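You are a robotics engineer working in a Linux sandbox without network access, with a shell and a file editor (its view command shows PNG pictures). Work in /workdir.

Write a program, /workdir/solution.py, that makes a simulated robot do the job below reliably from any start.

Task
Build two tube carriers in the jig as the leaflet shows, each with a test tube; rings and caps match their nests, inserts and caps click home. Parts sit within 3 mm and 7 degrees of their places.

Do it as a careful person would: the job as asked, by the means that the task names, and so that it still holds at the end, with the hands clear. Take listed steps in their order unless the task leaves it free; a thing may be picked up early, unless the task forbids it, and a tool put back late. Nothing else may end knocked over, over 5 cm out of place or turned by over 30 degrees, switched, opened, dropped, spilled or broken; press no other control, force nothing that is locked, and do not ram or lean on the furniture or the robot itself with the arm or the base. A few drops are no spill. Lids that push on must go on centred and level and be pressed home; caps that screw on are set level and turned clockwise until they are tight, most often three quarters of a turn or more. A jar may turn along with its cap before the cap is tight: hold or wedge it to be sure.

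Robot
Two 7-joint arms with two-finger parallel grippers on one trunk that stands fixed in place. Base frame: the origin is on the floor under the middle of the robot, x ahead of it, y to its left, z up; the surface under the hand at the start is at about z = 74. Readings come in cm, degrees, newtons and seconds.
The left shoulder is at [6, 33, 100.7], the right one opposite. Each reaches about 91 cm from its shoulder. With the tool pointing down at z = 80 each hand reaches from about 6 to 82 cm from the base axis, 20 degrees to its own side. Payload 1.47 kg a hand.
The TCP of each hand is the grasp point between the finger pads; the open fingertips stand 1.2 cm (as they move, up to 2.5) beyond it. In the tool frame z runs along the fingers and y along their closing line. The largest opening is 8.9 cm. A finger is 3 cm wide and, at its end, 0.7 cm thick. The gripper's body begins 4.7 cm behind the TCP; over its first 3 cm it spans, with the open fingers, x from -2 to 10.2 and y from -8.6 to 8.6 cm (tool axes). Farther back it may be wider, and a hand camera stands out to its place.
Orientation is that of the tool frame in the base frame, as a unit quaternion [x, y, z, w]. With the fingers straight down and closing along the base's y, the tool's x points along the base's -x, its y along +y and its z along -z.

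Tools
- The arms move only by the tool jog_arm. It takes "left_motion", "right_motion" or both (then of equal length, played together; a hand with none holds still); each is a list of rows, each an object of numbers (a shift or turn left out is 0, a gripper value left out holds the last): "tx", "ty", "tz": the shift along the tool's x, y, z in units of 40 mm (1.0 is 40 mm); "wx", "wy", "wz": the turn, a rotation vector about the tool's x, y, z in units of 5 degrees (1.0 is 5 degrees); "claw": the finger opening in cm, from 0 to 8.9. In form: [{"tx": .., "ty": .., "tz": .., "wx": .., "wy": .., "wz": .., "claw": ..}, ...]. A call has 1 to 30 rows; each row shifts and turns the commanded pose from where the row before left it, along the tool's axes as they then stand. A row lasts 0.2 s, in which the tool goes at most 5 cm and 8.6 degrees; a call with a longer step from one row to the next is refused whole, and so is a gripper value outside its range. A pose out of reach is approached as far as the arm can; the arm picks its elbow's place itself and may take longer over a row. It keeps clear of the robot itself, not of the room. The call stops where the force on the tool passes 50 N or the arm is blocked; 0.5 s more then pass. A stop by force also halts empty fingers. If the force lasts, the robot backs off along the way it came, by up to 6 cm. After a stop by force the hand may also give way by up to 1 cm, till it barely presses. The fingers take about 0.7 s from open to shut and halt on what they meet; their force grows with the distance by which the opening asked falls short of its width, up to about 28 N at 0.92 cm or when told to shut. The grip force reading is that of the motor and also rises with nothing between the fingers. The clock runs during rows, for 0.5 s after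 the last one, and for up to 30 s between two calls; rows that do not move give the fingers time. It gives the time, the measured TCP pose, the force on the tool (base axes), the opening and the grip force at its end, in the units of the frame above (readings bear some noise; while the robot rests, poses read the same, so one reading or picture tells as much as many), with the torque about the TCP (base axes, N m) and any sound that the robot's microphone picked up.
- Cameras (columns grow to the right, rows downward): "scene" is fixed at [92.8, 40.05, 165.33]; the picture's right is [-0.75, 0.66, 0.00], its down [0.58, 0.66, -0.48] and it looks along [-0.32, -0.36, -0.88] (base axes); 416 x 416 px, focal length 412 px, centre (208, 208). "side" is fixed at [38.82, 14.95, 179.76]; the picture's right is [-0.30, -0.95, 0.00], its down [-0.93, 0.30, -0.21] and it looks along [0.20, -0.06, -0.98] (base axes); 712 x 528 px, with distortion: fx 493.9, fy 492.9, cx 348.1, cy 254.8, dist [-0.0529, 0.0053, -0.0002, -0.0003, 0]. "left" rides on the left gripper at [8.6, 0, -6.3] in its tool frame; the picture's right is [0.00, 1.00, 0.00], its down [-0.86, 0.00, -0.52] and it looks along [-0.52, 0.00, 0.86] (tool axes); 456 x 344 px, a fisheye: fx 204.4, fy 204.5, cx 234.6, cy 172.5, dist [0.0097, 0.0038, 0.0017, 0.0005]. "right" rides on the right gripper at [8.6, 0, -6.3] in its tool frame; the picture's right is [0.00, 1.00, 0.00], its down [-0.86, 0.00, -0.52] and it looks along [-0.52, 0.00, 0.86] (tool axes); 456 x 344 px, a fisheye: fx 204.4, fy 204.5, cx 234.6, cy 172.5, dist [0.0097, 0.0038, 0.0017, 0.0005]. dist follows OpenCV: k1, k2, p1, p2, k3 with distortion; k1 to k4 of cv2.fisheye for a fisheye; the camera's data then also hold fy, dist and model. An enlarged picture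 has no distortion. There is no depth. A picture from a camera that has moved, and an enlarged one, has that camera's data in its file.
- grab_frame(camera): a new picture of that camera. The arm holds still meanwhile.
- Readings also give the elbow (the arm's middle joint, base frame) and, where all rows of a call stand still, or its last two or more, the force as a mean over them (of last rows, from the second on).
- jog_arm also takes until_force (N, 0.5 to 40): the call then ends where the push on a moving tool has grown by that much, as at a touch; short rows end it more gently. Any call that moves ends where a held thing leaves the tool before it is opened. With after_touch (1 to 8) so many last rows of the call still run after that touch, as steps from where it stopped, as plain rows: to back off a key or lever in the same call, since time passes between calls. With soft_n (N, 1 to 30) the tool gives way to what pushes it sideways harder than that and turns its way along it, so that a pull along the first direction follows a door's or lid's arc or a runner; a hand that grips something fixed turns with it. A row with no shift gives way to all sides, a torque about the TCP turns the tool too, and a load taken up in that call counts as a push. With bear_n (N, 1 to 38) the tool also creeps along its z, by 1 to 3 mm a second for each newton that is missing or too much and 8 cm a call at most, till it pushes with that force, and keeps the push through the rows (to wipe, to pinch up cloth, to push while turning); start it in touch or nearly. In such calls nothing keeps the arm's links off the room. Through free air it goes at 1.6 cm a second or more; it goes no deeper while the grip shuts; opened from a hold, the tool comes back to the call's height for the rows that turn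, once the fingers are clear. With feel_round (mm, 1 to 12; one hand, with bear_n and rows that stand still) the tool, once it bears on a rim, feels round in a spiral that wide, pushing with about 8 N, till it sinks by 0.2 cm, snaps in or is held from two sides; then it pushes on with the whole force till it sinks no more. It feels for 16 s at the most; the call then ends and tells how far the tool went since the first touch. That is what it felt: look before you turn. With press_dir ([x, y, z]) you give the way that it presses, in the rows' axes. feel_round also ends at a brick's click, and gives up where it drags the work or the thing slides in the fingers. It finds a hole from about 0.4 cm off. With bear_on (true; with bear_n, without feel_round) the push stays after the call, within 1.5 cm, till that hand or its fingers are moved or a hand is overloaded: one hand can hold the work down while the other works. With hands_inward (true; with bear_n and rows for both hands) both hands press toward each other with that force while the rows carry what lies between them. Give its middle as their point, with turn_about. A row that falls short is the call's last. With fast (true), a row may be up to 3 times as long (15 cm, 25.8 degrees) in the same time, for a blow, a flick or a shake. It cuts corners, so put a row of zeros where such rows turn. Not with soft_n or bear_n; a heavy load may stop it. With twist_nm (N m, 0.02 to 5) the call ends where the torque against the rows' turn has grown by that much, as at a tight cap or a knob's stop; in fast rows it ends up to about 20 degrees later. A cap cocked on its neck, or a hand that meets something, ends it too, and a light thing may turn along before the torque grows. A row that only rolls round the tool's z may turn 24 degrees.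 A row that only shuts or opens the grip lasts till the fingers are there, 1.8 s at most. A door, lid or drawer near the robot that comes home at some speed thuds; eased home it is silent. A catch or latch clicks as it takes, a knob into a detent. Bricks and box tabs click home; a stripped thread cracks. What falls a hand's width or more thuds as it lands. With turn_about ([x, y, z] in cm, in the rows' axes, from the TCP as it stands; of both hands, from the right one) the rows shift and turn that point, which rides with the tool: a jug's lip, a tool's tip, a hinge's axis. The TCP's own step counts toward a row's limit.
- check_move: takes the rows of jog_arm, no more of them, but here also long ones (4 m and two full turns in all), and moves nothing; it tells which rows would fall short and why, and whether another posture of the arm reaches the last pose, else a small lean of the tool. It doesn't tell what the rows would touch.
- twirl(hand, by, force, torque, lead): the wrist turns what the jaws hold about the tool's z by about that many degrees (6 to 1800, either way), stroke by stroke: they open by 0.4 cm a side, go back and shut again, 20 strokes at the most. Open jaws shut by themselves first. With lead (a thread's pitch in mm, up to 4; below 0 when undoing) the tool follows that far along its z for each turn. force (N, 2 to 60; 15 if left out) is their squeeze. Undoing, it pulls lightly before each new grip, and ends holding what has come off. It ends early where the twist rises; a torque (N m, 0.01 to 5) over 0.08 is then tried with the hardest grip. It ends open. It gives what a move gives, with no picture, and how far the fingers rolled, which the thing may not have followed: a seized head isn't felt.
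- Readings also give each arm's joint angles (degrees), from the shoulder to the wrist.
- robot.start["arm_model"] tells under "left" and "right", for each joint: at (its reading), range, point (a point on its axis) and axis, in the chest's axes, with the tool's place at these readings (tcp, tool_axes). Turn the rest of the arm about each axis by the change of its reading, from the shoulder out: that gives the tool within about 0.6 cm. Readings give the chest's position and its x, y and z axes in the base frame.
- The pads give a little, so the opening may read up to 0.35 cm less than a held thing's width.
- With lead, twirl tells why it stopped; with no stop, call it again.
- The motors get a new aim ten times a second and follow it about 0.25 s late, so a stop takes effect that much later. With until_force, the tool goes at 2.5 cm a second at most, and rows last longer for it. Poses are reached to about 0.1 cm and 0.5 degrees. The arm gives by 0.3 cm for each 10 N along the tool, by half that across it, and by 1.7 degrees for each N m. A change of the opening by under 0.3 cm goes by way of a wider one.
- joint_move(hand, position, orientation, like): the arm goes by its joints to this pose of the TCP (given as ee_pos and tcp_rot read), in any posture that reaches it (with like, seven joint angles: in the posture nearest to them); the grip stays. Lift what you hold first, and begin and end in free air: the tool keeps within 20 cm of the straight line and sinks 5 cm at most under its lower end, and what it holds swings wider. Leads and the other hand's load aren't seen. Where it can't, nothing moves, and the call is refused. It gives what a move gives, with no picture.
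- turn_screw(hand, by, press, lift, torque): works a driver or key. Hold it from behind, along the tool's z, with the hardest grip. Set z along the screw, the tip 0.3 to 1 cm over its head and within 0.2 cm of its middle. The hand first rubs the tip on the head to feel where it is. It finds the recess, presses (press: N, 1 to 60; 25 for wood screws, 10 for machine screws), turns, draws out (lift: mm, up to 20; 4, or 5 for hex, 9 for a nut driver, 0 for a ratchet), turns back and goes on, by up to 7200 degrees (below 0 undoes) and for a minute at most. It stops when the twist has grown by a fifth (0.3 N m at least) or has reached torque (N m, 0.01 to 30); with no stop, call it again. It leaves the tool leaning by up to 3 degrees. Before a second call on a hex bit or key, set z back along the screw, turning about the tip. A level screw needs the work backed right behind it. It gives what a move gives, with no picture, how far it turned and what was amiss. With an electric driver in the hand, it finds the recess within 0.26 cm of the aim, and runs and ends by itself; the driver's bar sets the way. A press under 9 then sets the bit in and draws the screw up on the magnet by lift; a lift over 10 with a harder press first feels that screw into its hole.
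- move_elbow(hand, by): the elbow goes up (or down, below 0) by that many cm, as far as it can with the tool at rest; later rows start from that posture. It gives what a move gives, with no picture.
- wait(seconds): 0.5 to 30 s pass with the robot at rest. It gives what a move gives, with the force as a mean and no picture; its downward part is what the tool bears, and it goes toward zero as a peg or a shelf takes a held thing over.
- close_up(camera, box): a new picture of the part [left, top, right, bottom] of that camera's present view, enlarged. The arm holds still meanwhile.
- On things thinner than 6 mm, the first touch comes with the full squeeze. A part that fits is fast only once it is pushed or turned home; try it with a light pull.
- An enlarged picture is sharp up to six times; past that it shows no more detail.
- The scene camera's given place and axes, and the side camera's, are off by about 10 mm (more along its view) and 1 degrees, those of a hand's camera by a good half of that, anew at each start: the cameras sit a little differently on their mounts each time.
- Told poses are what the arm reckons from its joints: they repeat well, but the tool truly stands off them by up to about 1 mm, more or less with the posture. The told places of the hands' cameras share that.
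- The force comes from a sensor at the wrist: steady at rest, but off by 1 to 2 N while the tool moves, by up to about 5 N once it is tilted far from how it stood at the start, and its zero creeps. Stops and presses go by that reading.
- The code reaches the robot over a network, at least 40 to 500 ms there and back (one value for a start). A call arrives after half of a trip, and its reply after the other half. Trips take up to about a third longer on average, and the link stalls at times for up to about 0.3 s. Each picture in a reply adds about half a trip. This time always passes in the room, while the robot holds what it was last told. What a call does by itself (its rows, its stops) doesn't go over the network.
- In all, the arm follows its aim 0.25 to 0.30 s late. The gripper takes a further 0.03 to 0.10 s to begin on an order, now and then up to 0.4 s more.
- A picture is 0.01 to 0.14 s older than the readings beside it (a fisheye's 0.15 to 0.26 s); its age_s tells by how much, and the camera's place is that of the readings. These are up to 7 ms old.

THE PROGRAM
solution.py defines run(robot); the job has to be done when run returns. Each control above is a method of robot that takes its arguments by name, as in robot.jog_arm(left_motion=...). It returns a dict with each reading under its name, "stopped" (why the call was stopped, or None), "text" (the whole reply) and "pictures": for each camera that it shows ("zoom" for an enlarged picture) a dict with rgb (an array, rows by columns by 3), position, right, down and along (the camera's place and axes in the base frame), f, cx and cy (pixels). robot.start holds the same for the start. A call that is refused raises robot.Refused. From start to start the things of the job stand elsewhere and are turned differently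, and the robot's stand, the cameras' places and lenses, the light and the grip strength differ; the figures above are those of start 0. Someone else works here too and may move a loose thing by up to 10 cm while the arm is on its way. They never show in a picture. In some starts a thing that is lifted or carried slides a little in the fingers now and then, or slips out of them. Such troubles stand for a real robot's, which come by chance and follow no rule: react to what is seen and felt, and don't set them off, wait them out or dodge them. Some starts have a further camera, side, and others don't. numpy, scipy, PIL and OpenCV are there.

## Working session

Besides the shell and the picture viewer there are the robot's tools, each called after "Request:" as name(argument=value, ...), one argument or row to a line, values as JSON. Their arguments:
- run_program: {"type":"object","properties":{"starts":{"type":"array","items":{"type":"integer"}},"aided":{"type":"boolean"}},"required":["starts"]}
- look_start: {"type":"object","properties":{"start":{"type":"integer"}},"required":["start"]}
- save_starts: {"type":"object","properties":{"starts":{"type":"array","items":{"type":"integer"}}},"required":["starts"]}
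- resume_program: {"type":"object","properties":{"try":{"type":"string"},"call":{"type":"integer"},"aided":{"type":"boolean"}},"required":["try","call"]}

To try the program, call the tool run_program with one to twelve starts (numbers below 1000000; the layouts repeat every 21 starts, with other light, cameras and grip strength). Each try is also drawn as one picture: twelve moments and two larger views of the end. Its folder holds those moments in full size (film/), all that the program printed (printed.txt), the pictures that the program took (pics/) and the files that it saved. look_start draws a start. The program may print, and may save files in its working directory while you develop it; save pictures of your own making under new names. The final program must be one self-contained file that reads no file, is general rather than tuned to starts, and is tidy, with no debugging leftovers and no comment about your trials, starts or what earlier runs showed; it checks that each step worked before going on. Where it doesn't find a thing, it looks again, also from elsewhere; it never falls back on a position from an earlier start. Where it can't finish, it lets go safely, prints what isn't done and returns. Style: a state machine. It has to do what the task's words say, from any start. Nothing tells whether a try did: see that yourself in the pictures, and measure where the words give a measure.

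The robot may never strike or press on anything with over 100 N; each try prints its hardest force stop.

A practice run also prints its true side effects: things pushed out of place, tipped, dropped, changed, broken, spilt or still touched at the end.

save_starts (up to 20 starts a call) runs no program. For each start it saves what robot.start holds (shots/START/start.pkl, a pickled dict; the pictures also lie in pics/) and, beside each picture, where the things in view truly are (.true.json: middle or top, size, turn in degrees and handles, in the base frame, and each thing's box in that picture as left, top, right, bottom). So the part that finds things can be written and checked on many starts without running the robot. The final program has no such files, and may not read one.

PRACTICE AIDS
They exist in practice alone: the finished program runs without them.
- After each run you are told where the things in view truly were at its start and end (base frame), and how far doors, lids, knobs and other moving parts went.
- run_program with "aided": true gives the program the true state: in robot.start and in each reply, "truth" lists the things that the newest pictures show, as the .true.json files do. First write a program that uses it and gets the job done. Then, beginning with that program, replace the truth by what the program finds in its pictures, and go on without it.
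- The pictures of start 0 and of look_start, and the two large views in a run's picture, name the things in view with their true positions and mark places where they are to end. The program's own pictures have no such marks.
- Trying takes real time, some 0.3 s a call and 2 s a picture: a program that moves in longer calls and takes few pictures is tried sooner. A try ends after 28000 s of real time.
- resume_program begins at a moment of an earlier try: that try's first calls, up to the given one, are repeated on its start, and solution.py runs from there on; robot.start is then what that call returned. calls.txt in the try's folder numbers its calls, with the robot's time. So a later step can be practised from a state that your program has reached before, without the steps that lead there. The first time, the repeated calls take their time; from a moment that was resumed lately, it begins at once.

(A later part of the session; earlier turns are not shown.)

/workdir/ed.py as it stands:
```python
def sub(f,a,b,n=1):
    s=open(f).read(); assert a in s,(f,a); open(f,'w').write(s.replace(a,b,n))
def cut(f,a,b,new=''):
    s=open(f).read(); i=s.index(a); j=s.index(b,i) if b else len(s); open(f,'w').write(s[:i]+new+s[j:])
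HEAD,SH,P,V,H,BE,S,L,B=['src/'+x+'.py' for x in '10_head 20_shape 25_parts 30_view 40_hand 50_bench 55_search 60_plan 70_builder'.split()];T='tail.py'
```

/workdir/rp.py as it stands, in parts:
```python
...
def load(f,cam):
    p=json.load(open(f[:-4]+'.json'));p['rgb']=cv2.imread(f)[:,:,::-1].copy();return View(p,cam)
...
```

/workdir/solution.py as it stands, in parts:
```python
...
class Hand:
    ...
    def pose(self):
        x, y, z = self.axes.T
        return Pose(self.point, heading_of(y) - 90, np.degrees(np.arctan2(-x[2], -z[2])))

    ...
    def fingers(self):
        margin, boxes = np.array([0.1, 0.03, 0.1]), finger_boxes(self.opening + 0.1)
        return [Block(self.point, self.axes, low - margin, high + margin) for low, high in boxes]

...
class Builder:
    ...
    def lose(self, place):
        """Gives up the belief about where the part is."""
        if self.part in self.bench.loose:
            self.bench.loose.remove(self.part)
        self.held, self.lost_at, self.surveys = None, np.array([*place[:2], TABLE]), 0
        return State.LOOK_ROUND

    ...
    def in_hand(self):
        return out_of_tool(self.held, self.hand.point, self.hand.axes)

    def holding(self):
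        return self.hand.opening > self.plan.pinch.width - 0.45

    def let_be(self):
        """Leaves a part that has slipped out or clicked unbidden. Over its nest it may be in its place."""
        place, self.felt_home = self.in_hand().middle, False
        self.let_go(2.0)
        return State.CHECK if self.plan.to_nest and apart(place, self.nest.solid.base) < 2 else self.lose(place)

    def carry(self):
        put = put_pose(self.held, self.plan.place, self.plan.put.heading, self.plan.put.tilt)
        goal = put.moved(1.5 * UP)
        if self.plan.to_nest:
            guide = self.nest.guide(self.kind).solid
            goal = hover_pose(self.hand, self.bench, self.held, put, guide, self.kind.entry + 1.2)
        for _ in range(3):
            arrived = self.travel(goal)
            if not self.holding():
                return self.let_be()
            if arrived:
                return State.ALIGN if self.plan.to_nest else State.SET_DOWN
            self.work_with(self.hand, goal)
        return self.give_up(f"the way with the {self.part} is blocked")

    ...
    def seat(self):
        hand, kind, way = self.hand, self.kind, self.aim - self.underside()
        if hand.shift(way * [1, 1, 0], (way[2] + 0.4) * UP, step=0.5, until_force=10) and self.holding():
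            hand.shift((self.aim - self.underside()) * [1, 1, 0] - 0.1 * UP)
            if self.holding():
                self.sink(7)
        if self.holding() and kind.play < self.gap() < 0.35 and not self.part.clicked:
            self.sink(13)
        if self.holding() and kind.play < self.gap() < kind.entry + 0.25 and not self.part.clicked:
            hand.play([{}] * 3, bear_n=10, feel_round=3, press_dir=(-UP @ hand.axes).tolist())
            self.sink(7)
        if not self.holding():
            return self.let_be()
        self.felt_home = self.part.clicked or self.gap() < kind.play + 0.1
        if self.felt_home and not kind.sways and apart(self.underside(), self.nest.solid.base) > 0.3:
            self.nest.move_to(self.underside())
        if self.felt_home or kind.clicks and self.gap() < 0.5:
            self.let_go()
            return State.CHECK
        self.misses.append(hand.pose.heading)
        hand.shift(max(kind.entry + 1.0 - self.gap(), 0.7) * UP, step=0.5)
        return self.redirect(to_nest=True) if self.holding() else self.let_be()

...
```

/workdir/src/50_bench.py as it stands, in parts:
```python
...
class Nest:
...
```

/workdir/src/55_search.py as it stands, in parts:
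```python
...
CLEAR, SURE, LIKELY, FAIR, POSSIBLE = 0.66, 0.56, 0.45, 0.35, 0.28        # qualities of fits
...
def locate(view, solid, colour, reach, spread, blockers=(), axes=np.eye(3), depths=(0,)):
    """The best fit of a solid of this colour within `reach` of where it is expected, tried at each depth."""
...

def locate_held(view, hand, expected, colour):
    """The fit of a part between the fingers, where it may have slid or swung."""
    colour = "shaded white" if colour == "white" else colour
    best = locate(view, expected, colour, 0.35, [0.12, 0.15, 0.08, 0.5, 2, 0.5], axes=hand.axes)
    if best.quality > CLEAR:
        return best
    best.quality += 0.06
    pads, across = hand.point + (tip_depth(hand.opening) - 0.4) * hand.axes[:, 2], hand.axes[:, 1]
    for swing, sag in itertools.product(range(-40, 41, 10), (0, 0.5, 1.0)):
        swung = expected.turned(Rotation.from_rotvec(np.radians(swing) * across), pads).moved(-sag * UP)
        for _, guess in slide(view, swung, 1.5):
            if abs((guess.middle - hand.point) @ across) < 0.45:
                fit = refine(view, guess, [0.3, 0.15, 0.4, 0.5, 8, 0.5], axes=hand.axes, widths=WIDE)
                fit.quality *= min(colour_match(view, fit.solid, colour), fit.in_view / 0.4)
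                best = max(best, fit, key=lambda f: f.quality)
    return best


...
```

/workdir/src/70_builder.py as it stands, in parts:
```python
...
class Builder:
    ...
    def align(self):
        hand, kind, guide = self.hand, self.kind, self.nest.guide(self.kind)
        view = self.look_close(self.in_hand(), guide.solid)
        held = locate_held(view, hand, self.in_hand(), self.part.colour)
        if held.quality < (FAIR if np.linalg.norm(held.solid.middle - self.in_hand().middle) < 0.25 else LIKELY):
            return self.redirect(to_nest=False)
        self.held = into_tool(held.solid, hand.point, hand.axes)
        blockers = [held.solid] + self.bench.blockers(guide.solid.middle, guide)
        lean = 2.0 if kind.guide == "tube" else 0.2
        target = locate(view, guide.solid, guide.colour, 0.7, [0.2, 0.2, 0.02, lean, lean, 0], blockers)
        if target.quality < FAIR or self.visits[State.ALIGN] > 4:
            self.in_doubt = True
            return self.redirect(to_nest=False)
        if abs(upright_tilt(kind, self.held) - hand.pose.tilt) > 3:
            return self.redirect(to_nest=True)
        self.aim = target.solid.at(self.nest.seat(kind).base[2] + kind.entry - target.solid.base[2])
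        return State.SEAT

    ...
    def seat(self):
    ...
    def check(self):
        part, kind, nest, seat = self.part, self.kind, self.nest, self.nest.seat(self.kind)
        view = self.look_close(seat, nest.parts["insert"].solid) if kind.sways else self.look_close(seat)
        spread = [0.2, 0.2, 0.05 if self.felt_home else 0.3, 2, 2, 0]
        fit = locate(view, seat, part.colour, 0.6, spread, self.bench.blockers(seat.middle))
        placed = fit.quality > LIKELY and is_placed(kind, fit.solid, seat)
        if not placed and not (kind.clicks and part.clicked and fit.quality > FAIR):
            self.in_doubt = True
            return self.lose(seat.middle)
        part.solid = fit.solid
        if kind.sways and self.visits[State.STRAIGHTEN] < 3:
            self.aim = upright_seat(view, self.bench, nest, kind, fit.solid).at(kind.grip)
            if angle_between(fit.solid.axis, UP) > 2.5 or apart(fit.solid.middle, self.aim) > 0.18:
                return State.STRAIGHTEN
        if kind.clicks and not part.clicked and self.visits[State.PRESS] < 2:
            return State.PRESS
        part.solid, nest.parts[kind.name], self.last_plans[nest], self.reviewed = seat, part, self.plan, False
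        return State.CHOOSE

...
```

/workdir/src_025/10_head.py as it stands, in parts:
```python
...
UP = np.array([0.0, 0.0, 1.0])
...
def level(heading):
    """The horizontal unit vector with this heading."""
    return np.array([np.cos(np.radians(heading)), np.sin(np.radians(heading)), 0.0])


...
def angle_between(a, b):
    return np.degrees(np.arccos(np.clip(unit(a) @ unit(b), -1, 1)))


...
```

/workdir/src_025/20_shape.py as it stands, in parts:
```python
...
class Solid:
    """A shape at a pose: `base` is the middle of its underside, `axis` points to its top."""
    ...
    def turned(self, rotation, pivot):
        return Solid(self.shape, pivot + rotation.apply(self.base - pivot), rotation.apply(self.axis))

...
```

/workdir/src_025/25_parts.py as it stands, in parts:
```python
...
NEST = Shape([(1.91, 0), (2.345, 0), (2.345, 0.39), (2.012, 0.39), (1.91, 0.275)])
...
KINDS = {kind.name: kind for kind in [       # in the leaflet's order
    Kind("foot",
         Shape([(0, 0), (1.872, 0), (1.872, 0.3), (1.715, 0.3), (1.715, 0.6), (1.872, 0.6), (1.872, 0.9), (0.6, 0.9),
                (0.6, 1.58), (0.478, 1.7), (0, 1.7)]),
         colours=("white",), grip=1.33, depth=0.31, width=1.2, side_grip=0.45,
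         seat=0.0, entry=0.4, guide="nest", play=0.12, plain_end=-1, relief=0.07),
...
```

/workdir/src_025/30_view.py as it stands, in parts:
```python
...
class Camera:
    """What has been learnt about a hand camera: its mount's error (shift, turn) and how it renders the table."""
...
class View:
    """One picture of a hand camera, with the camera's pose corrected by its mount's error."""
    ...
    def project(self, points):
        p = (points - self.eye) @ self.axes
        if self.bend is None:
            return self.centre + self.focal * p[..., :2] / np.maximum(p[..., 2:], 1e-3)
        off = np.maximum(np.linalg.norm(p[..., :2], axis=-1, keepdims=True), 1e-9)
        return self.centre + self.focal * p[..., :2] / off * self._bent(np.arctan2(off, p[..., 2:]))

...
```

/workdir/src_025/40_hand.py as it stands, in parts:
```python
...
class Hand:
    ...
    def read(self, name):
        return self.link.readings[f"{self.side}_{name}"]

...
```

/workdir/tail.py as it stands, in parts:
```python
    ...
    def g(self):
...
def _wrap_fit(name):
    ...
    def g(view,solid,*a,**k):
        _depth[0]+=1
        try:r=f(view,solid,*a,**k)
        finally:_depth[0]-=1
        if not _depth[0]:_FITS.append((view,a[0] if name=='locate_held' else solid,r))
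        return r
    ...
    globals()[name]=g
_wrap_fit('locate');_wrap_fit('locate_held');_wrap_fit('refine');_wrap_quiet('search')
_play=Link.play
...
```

```bash
cd /workdir; for s in 1009 63 68 66; do echo == $s; awk '/TRUTH|STRESS/{p=1} p' runs/030_start$s/log.txt | grep -E "TRUTH|STRESS|^CHECK|^REVI|snap|pop|feel" | grep -v until_force | sed -E 's/ cpu[0-9]+ j3 -?[0-9]+//; s/TRUTH before check/T/' | cut -c1-150; done
```

```text
== 1009
  STRESS lean az 8 4.3
  T tube [46.4, 11.5] t0 | foot [46.2, 11.5] t0 | insert [46.2, 11.5] t0
CHECK>CHOOSE t488 o035 q0.71 v0.7 d[-0.07,-0.08,0.05] a0.8 | q0.77 v0.7 d[0.0,0.02,0.01] a0.0 
  STRESS lean az 133 5.3
  T foot [54.1, 11.7] t0 | tube [54.4, 11.7] t5 | insert [54.1, 11.7] t0
CHECK>STRAIGHTEN t527 o038 q0.61 v0.8 d[-0.09,-0.12,0.04] a3.5 | q0.77 v0.7 d[0.04,-0.06,0.01] a0.0 
  T foot [54.2, 11.7] t0 | tube [54.2, 11.8] t0 | insert [54.2, 11.7] t0
CHECK>CHOOSE t538 o039 q0.74 v0.8 d[-0.04,-0.03,0.0] a0.5 | q0.74 v0.7 d[0.03,-0.06,0.01] a0.0 
  STRESS lean az -126 3.7
  T foot [54.2, 11.7] t0 | tube [54.2, 11.9] t4 | insert [54.2, 11.7] t0 | cap [54.1, 12.2] t4
CHECK>STRAIGHTEN t575 o042 q0.87 v1.0 d[-0.12,-0.44,-0.03] a3.8 | q0.77 v0.7 d[0.01,-0.08,0.01] a0.0 
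  T foot [54.2, 11.7] t0 | tube [54.1, 11.7] t1 | insert [54.2, 11.7] t0 | cap [54.1, 11.7] t1
CHECK>CHOOSE t586 o043 q0.86 v1.0 d[0.13,-0.08,-0.04] a1.0 | q0.78 v0.7 d[0.01,-0.02,0.01] a0.0 
  STRESS lean az -143 3.8
  T tube [46.4, 11.6] t4 | foot [46.2, 11.5] t0 | insert [46.2, 11.5] t0 | cap [46.7, 11.6] t4
CHECK>STRAIGHTEN t624 o046 q0.82 v1.0 d[-0.15,-0.27,-0.04] a3.7 | q0.76 v0.7 d[0.04,0.02,0.01] a0.0 
  T tube [46.3, 11.5] t0 | foot [46.2, 11.5] t0 | insert [46.2, 11.5] t0 | cap [46.3, 11.5] t0
CHECK>CHOOSE t636 o047 q0.83 v1.0 d[-0.01,-0.03,-0.05] a0.8 | q0.80 v0.7 d[0.03,0.0,0.01] a0.0 
  STRESS lean az 10 5.3
  TRUTH left tube [46.1, 11.5] t6 | foot [46.2, 11.5] t0 | insert [46.2, 11.5] t0 | cap [45.7, 11.6] t6
REVIEW>CHOOSE t653 o048 q0.76 v0.5 d[0.07,-0.07,-0.0] a0.5 | q0.75 v0.6 d[0.12,-0.1,0.01] a0.6 | q0.69 v0.6 d[0.08,-0.08,0.02] a0.2 | q0.74 v0.5 d[0.1
REVISIT>CHECK t659  
  T tube [46.1, 11.5] t6 | foot [46.2, 11.5] t0 | insert [46.2, 11.5] t0 | cap [45.7, 11.6] t6
CHECK>STRAIGHTEN t659 o049 q0.82 v1.0 d[0.42,0.13,-0.03] a5.6 | q0.79 v0.7 d[-0.1,0.01,0.01] a0.0 
  T tube [46.3, 11.4] t0 | foot [46.2, 11.5] t0 | insert [46.2, 11.5] t0 | cap [46.3, 11.4] t0
CHECK>CHOOSE t671 o050 q0.84 v1.0 d[-0.14,0.07,-0.06] a0.9 | q0.79 v0.7 d[-0.1,0.02,0.01] a0.0 
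REVIEW>CHOOSE t678 o051 q0.73 v0.6 d[-0.0,-0.01,-0.01] a0.9 | q0.77 v0.6 d[0.06,-0.04,0.01] a0.5 | q0.70 v0.6 d[-0.03,-0.01,0.02] a0.4 | q0.74 v0.6 d[
REVISIT>FINISH t678  
== 63
  STRESS lean az -90 5.6
  T tube [67.6, -1.8] t6 | foot [67.7, -2.0] t0 | insert [67.7, -2.0] t0
CHECK>LOOK_ROUND t474 o033 q0.42 v0.8 d[0.08,-0.16,-0.01] a2.4 
REVIEW>CHOOSE t542 o036 q0.76 v0.6 d[-0.03,-0.02,0.03] a0.8 | q0.82 v0.5 d[0.02,0.01,0.03] a0.1 | q0.78 v0.6 d[-0.0,-0.02,-0.01] a0.3 | q0.74 v0.6 d[0
  STRESS lean az 34 4.5
  T foot [67.7, 6.0] t0 | tube [67.5, 5.9] t5 | insert [67.7, 6.0] t0
CHECK>STRAIGHTEN t589 o039 q0.75 v0.8 d[-0.14,-0.11,0.04] a4.6 | q0.78 v0.7 d[-0.1,-0.04,0.01] a0.0 
  T foot [67.7, 6.0] t0 | tube [67.8, 6.0] t0 | insert [67.7, 6.0] t0
CHECK>CHOOSE t602 o040 q0.70 v0.7 d[-0.11,-0.08,0.04] a0.5 | q0.75 v0.7 d[-0.12,-0.05,0.01] a0.0 
  T foot [67.8, -2.0] t0 | tube [67.7, -1.9] t0 | insert [67.8, -2.0] t0
CHECK>CHOOSE t635 o043 q0.84 v0.8 d[0.01,0.02,0.06] a0.2 | q0.76 v0.7 d[-0.03,0.08,0.01] a0.0 
  STRESS lean az -40 5.4
  T foot [67.7, 6.0] t0 | tube [67.6, 6.1] t6 | cap [67.2, 6.2] t6 | insert [67.7, 6.0] t0
CHECK>STRAIGHTEN t672 o046 q0.89 v1.0 d[0.36,-0.36,0.01] a6.7 | q0.73 v0.7 d[-0.01,0.04,0.01] a0.0 
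  T foot [67.7, 6.0] t0 | tube [67.7, 5.9] t0 | cap [67.7, 5.9] t0 | insert [67.7, 6.0] t0
CHECK>STRAIGHTEN t685 o047 q0.86 v1.0 d[0.14,0.12,-0.0] a0.5 | q0.77 v0.7 d[-0.04,0.03,0.01] a0.0 
  T foot [67.7, 6.0] t0 | tube [67.9, 6.0] t0 | cap [67.9, 6.0] t0 | insert [67.7, 6.0] t0
CHECK>CHOOSE t697 o048 q0.88 v1.0 d[-0.07,0.12,0.01] a0.5 | q0.77 v0.7 d[-0.04,0.05,0.01] a0.0 
  STRESS lean az -120 3.6
  T foot [67.8, -2.0] t0 | tube [67.7, -1.9] t0 | insert [67.8, -2.0] t0 | cap [67.7, -1.9] t0
CHECK>CHOOSE t741 o051 q0.92 v1.0 d[0.08,0.02,0.06] a0.6 | q0.75 v0.7 d[-0.07,0.03,0.01] a0.0 
REVIEW>CHOOSE t749 o052 q0.75 v0.6 d[0.0,0.0,0.03] a0.6 | q0.80 v0.6 d[-0.04,-0.0,0.02] a0.1 | q0.79 v0.6 d[0.02,0.04,0.01] a0.5 | q0.73 v0.6 d[-0.01,
REVISIT>FINISH t749  
== 68
  STRESS lean az 27 4.9
  T foot [67.6, -1.9] t0 | tube [67.4, -2.1] t6 | insert [67.6, -1.9] t0
CHECK>STRAIGHTEN t449 o035 q0.89 v0.7 d[-0.23,-0.05,-0.01] a4.9 | q0.85 v0.7 d[-0.18,-0.01,-0.0] a0.0 
  T foot [67.6, -1.9] t0 | tube [67.6, -1.8] t1 | insert [67.6, -1.9] t0
CHECK>CHOOSE t459 o036 q0.80 v0.7 d[-0.22,-0.17,-0.01] a0.2 | q0.83 v0.7 d[-0.2,-0.04,0.0] a0.1 
  STRESS lean az -47 5.2
  T tube [67.6, 6.2] t6 | foot [67.7, 6.0] t0 | insert [67.7, 6.0] t0
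CHECK>STRAIGHTEN t497 o039 q0.62 v0.8 d[0.11,0.02,0.0] a3.8 | q0.76 v0.7 d[0.06,0.05,0.01] a0.0 
  T tube [67.7, 5.9] t0 | foot [67.7, 6.0] t0 | insert [67.7, 6.0] t0
CHECK>CHOOSE t507 o040 q0.76 v0.7 d[0.02,0.1,0.03] a0.5 | q0.81 v0.7 d[0.05,0.05,0.01] a0.0 
  STRESS lean az -9 5.1
  T foot [67.6, -1.9] t0 | tube [67.4, -2.1] t6 | insert [67.6, -1.9] t0 | cap [67.1, -2.3] t6
CHECK>STRAIGHTEN t544 o043 q0.88 v1.0 d[0.42,0.06,-0.07] a6.3 | q0.80 v0.7 d[-0.18,0.01,0.0] a0.0 
  T foot [67.6, -2.0] t0 | tube [67.6, -1.9] t0 | insert [67.6, -2.0] t0 | cap [67.6, -1.9] t0
CHECK>CHOOSE t554 o044 q0.91 v1.0 d[-0.17,0.06,-0.03] a1.1 | q0.81 v0.7 d[-0.21,0.08,0.01] a0.0 
  STRESS lean az 59 4.8
  TRUTH left foot [67.6, -2.0] t0 | tube [67.5, -2.2] t6 | insert [67.6, -2.0] t0 | cap [67.4, -2.6] t6
  STRESS lean az -144 5.5
  T tube [67.7, 6.1] t6 | foot [67.6, 6.0] t0 | cap [67.8, 6.5] t6 | insert [67.6, 6.0] t0
CHECK>STRAIGHTEN t595 o047 q0.90 v1.0 d[-0.24,-0.28,-0.11] a5.7 | q0.80 v0.7 d[0.03,0.05,0.0] a0.0 
  T tube [67.5, 5.9] t0 | foot [67.6, 6.0] t0 | cap [67.6, 5.9] t0 | insert [67.6, 6.0] t0
CHECK>CHOOSE t605 o048 q0.79 v1.0 d[0.23,-0.06,-0.08] a1.2 | q0.82 v0.7 d[0.1,-0.06,-0.0] a0.0 
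REVIEW>CHOOSE t612 o049 q0.76 v0.5 d[0.13,-0.05,-0.03] a1.0 | q0.87 v0.4 d[0.08,-0.02,0.0] a0.4 | q0.71 v0.6 d[-0.01,0.23,0.01] a0.2 | q0.76 v0.5 d[-0
REVISIT>CHECK t618  
  T foot [67.6, -2.0] t0 | tube [67.5, -2.2] t7 | insert [67.6, -2.0] t0 | cap [67.4, -2.6] t7
CHECK>STRAIGHTEN t618 o050 q0.88 v1.0 d[0.5,0.24,-0.04] a6.3 | q0.83 v0.7 d[0.03,-0.14,0.01] a0.0 
  T foot [67.6, -2.0] t0 | tube [67.7, -1.9] t0 | insert [67.6, -2.0] t0 | cap [67.7, -1.9] t0
CHECK>CHOOSE t629 o051 q0.89 v1.0 d[0.0,-0.17,-0.11] a1.1 | q0.79 v0.7 d[0.03,-0.1,-0.0] a0.0 
REVIEW>CHOOSE t635 o052 q0.73 v0.6 d[0.05,-0.03,-0.04] a1.3 | q0.79 v0.6 d[-0.01,-0.05,0.03] a0.5 | q0.71 v0.6 d[0.03,-0.02,0.0] a0.1 | q0.80 v0.6 d[0
REVISIT>FINISH t635  
== 66
  STRESS lean az -41 3.7
  T foot [57.7, 6.0] t0 | tube [57.7, 6.0] t3 | insert [57.7, 6.0] t0
CHECK>STRAIGHTEN t492 o036 q0.80 v0.8 d[-0.14,0.1,0.04] a2.7 | q0.82 v0.7 d[-0.07,-0.03,0.01] a0.0 
  T foot [57.7, 6.0] t0 | tube [57.7, 5.9] t0 | insert [57.7, 6.0] t0
CHECK>CHOOSE t503 o037 q0.87 v0.8 d[0.09,0.04,0.03] a0.7 | q0.81 v0.7 d[-0.05,-0.03,0.01] a0.0 
  STRESS lean az 92 5.7
  T foot [57.7, -2.0] t0 | tube [57.8, -2.1] t6 | insert [57.7, -2.0] t0
CHECK>LOOK_ROUND t536 o040 q0.40 v0.8 d[0.01,0.23,0.01] a1.6 
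REVIEW>CHOOSE t608 o043 q0.81 v0.6 d[0.02,-0.03,0.03] a0.2 | q0.89 v0.6 d[0.02,-0.01,0.01] a0.6 | q0.75 v0.5 d[0.09,-0.13,-0.01] a0.7 | q0.80 v0.6 d[-
  T foot [57.7, -2.0] t0 | tube [57.6, -1.9] t0 | insert [57.7, -2.0] t0
CHECK>CHOOSE t638 o046 q0.73 v0.8 d[0.3,-0.0,0.04] a1.0 | q0.75 v0.7 d[0.11,0.04,0.01] a0.0 
  STRESS lean az 93 5.5
  T foot [57.7, 6.0] t0 | tube [57.7, 5.8] t5 | cap [57.5, 5.6] t5 | insert [57.7, 6.0] t0
CHECK>STRAIGHTEN t673 o049 q0.82 v1.0 d[0.12,0.42,0.02] a5.6 | q0.72 v0.7 d[0.07,-0.04,0.01] a0.0 
  T foot [57.7, 6.0] t0 | tube [57.8, 6.1] t1 | cap [57.8, 6.1] t1 | insert [57.7, 6.0] t0
CHECK>CHOOSE t684 o050 q0.82 v1.0 d[0.13,-0.11,-0.0] a1.2 | q0.73 v0.7 d[0.1,-0.04,0.01] a0.0 
  STRESS lean az -45 4.4
  T foot [57.7, -2.0] t0 | tube [57.8, -1.9] t0 | insert [57.7, -2.0] t0 | cap [57.8, -1.9] t0
CHECK>CHOOSE t723 o053 q0.90 v1.0 d[-0.06,-0.07,-0.0] a0.6 | q0.78 v0.7 d[-0.01,-0.04,0.01] a0.0 
REVIEW>CHOOSE t731 o054 q0.80 v0.6 d[0.01,-0.02,0.03] a0.2 | q0.86 v0.6 d[0.04,0.03,0.02] a0.5 | q0.76 v0.6 d[0.03,-0.03,0.03] a0.6 | q0.81 v0.6 d[0.0
REVISIT>FINISH t731  
```

```bash
cd /workdir; cat > e4.py <<'E'
from ed import *
sub(S,'''def locate_held(view, hand, expected, colour):''','''def locate_swaying(view, solid, colour, reach, spread, blockers):
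    """The fit of an upright solid, tried leaning each way too if the picture does not clearly bear that out."""
    upright = locate(view, solid, colour, reach, spread, blockers)
    turns = [Rotation.from_rotvec(np.radians(5) * level(heading)) for heading in range(0, 360, 60)]
    leaning = [locate(view, solid.turned(turn, solid.middle), colour, reach, spread, blockers)
               for turn in turns if upright.quality < CLEAR]
    return max([upright, *leaning], key=lambda fit: fit.quality + 0.07 * (fit is upright))


def locate_held(view, hand, expected, colour):''')
sub(B,'''        lean = 2.0 if kind.guide == "tube" else 0.2
        target = locate(view,''','''        find, lean = (locate_swaying, 2.0) if kind.guide == "tube" else (locate, 0.2)
        target = find(view,''')
sub(B,'''        spread = [0.2, 0.2, 0.05 if self.felt_home else 0.3, 2, 2, 0]
        fit = locate(view, seat,''','''        find, spread = locate_swaying if kind.sways else locate, [0.2, 0.2, 0.05 if self.felt_home else 0.3, 2, 2, 0]
        fit = find(view, seat,''')
sub(T,"_wrap_fit('locate');","_wrap_fit('locate');_wrap_fit('locate_swaying');")
E
python3 e4.py; python3 lint.py | tail -1; cat > rp2.py <<'E'
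import json,sys,cv2,re,numpy as np,glob
exec(''.join(open(f).read() for f in sorted(glob.glob('src/*.py'))))
for run in sys.argv[1:]:
    log=open(run+'/log.txt').read();l=[x for x in log.split('\n') if x.startswith('CALIBRATE>SEARCH')][0]
    a=[np.array(eval(x)) for x in re.findall(r'\[[^\]]*\]',l)];mounts={'left':np.r_[a[0],np.radians(a[1])],'right':np.r_[a[2],np.radians(a[3])]}
    times=[float(x.split()[1]) for x in open(run+'/calls.txt') if 'close_up' in x];pics=sorted(glob.glob(run+'/pics/*_zoom.png'));assert len(times)==len(pics)
    tc=np.median(cv2.imread(pics[0])[:,:,::-1].reshape(-1,3),0);kind=None
    for l in log.split('\n'):
        m=re.match(r'CHOOSE>INSPECT.* (\w+) (\w+) (left|right) w',l)
        if m: kind,side=m[1],m[3]
        if l.startswith('CHECK') and kind=='tube':
            t=float(l.split()[1][1:]);f=pics[int(np.argmin(abs(np.array(times)-t)))]
            p=json.load(open(f[:-4]+'.json'));p['rgb']=cv2.imread(f)[:,:,::-1].copy()
            tc=np.median(cv2.imread(pics[0 if side=='left' else 1])[:,:,::-1].reshape(-1,3),0);v=View(p,Camera(mounts[side],tc))
            base=min(a[4:6],key=lambda b:np.linalg.norm(v.project(b+5*UP)-v.size/2));n=Nest('x',Solid(NEST,base));seat=n.seat(KINDS['tube']);bl=[n.seat(KINDS[k]) for k in('insert','body')]
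            r=[g(v,seat,'white',.6,[.2,.2,.05,2,2,0],bl) for g in(locate,locate_swaying)]
            print(run[5:],t,*[f'q{x.quality:.2f} a{angle_between(x.solid.axis,UP):.1f} {(x.solid.middle-seat.middle).round(2)}' for x in r])
E
python3 rp2.py runs/030_start*
```

```text
2201 lines; over 120: 0 max 120
030_start1009 488.0 q0.72 a0.8 [ 0.11 -0.    0.05] q0.72 a0.8 [ 0.11 -0.    0.05]
030_start1009 527.0 q0.61 a3.5 [0.2  0.1  0.04] q0.70 a5.0 [0.14 0.02 0.02]
030_start1009 538.0 q0.74 a0.5 [0.02 0.08 0.  ] q0.74 a0.5 [0.02 0.08 0.  ]
030_start63 474.0 q0.42 a2.4 [-0.19  0.26 -0.01] q0.77 a6.0 [-0.08  0.14  0.04]
030_start63 589.0 q0.75 a4.6 [-0.12 -0.06  0.03] q0.75 a4.6 [-0.12 -0.06  0.03]
030_start63 602.0 q0.70 a0.5 [0.16 0.   0.04] q0.70 a0.5 [0.16 0.   0.04]
030_start63 635.0 q0.84 a0.2 [-0.01 -0.    0.06] q0.84 a0.2 [-0.01 -0.    0.06]
030_start66 492.0 q0.80 a2.7 [-0.    0.04  0.03] q0.80 a2.7 [-0.    0.04  0.03]
030_start66 503.0 q0.77 a0.7 [-0.03 -0.04  0.03] q0.77 a0.7 [-0.03 -0.04  0.03]
030_start66 536.0 q0.41 a2.0 [ 0.18 -0.26  0.01] q0.74 a5.4 [ 0.12 -0.12  0.06]
030_start66 638.0 q0.71 a1.0 [-0.21  0.12  0.04] q0.71 a1.0 [-0.21  0.12  0.04]
030_start68 449.0 q0.83 a4.9 [-0.38 -0.13 -0.02] q0.83 a4.9 [-0.38 -0.13 -0.02]
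030_start68 459.0 q0.78 a0.2 [-0.26  0.25 -0.01] q0.78 a0.2 [-0.26  0.25 -0.01]
030_start68 497.0 q0.62 a3.8 [-0.19  0.26 -0.  ] q0.81 a5.2 [-0.15  0.19  0.05]
030_start68 507.0 q0.77 a0.5 [-0.04 -0.11  0.03] q0.77 a0.5 [-0.04 -0.11  0.03]
```

```bash
cd /workdir; cat > e5.py <<'E'
from ed import *
sub(B,'''        place, self.felt_home = self.in_hand().middle, False
''','''        if not self.holding():
            print(f"The {self.part} has slipped out of the fingers.")
        place, self.felt_home = self.in_hand().middle, False
''')
sub(B,'''        self.misses.append(hand.pose.heading)
''','''        print(f"The {self.part} did not go in and will be lined up again.")
        self.misses.append(hand.pose.heading)
''')
sub(B,'''        """Gives up the belief about where the part is."""
''','''        """Gives up the belief about where the part is."""
        print(f"The {self.part} is not where it should be and will be looked for.")
''')
E
python3 e5.py; python3 lint.py | grep -v once; cat src/*.py > solution.py; cp solution.py final_031.py; sed -n '/def check/,/def finish/p' solution.py
```

```text
attrs never read set()
2205 lines; over 120: 0 max 120
    def check(self):
        part, kind, nest, seat = self.part, self.kind, self.nest, self.nest.seat(self.kind)
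        view = self.look_close(seat, nest.parts["insert"].solid) if kind.sways else self.look_close(seat)
        find, spread = locate_swaying if kind.sways else locate, [0.2, 0.2, 0.05 if self.felt_home else 0.3, 2, 2, 0]
        fit = find(view, seat, part.colour, 0.6, spread, self.bench.blockers(seat.middle))
        placed = fit.quality > LIKELY and is_placed(kind, fit.solid, seat)
        if not placed and not (kind.clicks and part.clicked and fit.quality > FAIR):
            self.in_doubt = True
            return self.lose(seat.middle)
        part.solid = fit.solid
        if kind.sways and self.visits[State.STRAIGHTEN] < 3:
            self.aim = upright_seat(view, self.bench, nest, kind, fit.solid).at(kind.grip)
            if angle_between(fit.solid.axis, UP) > 2.5 or apart(fit.solid.middle, self.aim) > 0.18:
                return State.STRAIGHTEN
        if kind.clicks and not part.clicked and self.visits[State.PRESS] < 2:
            return State.PRESS
        part.solid, nest.parts[kind.name], self.last_plans[nest], self.reviewed = seat, part, self.plan, False
        return State.CHOOSE

    def press(self):
        hand, shape = self.hand, self.kind.shape
        opening = max(2 * shape.radius - 1.6, 0)
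        pose = grip_pose(self.part.solid.at(shape.height), 0, hand.pose.heading, 0, opening)
        self.travel(pose.moved(2 * UP), opening)
        hand.shift(pose.point - hand.point + 0.6 * UP)
        hand.shift(-1.8 * UP, step=0.2, until_force=5 + 4 * self.visits[State.PRESS])
        hand.shift(2 * UP)
        self.let_go(2.5)
        return State.CHECK

    def straighten(self):
        """The shutting pads right the part along their closing line, and a swing of the wrist across it."""
        hand, kind, solid = self.hand, self.kind, self.part.solid
        heading, tilt, side = hand.pose.heading, hand.pose.tilt, level(hand.pose.heading + 90)
        point, lean = np.array([*solid.at(kind.grip)[:2], self.aim[2]]), 90 - angle_between(solid.axis, level(heading))
        leaning = grip_pose(point, kind.depth, heading, tilt - lean, kind.width, lean=lean)
        hand.play(hand.rows(straight(hand.pose, leaning.moved((hand.point - leaning.point) * UP), 2.0)))
        if hand.shift(leaning.point - hand.point, step=0.5, until_force=4):
            hand.shift((self.aim - point) @ side * side, step=0.2)
            hand.grip(0)
            hand.play(hand.rows(straight(hand.pose, grip_pose(self.aim, kind.depth, heading, tilt, kind.width), 0.15)))
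        self.let_go()
        return State.CHECK

    def revisit(self):
        nests = [nest for nest in self.bench.nests if nest.parts["cap"].askew and self.attempts[nest] < 2]
        if not nests:
            return State.FINISH
        self.nest, self.plan = nests[0], self.last_plans[nests[0]]
        self.attempts[self.nest] += 1
        over = self.plan.put.moved((self.nest.solid.base - self.plan.place) * [1, 1, 0] + HOVER * UP)
        self.work_with(self.plan.hand, over)
        if not self.travel(over, self.plan.pinch.width + RELEASE):
            return State.REVISIT
        self.part = self.nest.parts.pop("cap")
        self.kind, self.link.sounds, self.felt_home = self.part.kind, self.part.sounds, True
        return State.CHECK

    def review(self):
        bench, self.in_doubt, self.reviewed = self.bench, False, True
        middle, tops = bench.jig.origin + 4 * UP, [circle(1.6, 0, 1.0) + nest.solid.at(10.5) for nest in bench.nests]
        views = [view for twist in (-45, 45) if (view := self.look_at(middle, 8, twist, -4, 23, tops))]
        rings = [sighting(views, bench, nest) for nest in bench.nests]
        if not all(rings):
            views = [view for twist in (0, 70) if (view := self.look_at(bench.jig.origin, 18, twist, -28, 33))]
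            rings = [nest.solid for nest in find_nests(views, bench)]
        if not rings:
            return self.give_up("the jig was not found")
        for nest, ring in zip(bench.nests, rings):
            nest.move_to(ring.base)
            for part in reversed(list(nest.parts.values())):
                if not sighting(views, bench, part):
                    del nest.parts[part.kind.name]
                elif part.kind.name != "marker ring":
                    part.askew = part.kind.name == "cap" and is_askew(views, bench, nest, part)
                    break
        self.views, self.surveys = views, 0
        return State.SEARCH if self.missing() else State.CHOOSE

    def finish(self):
```

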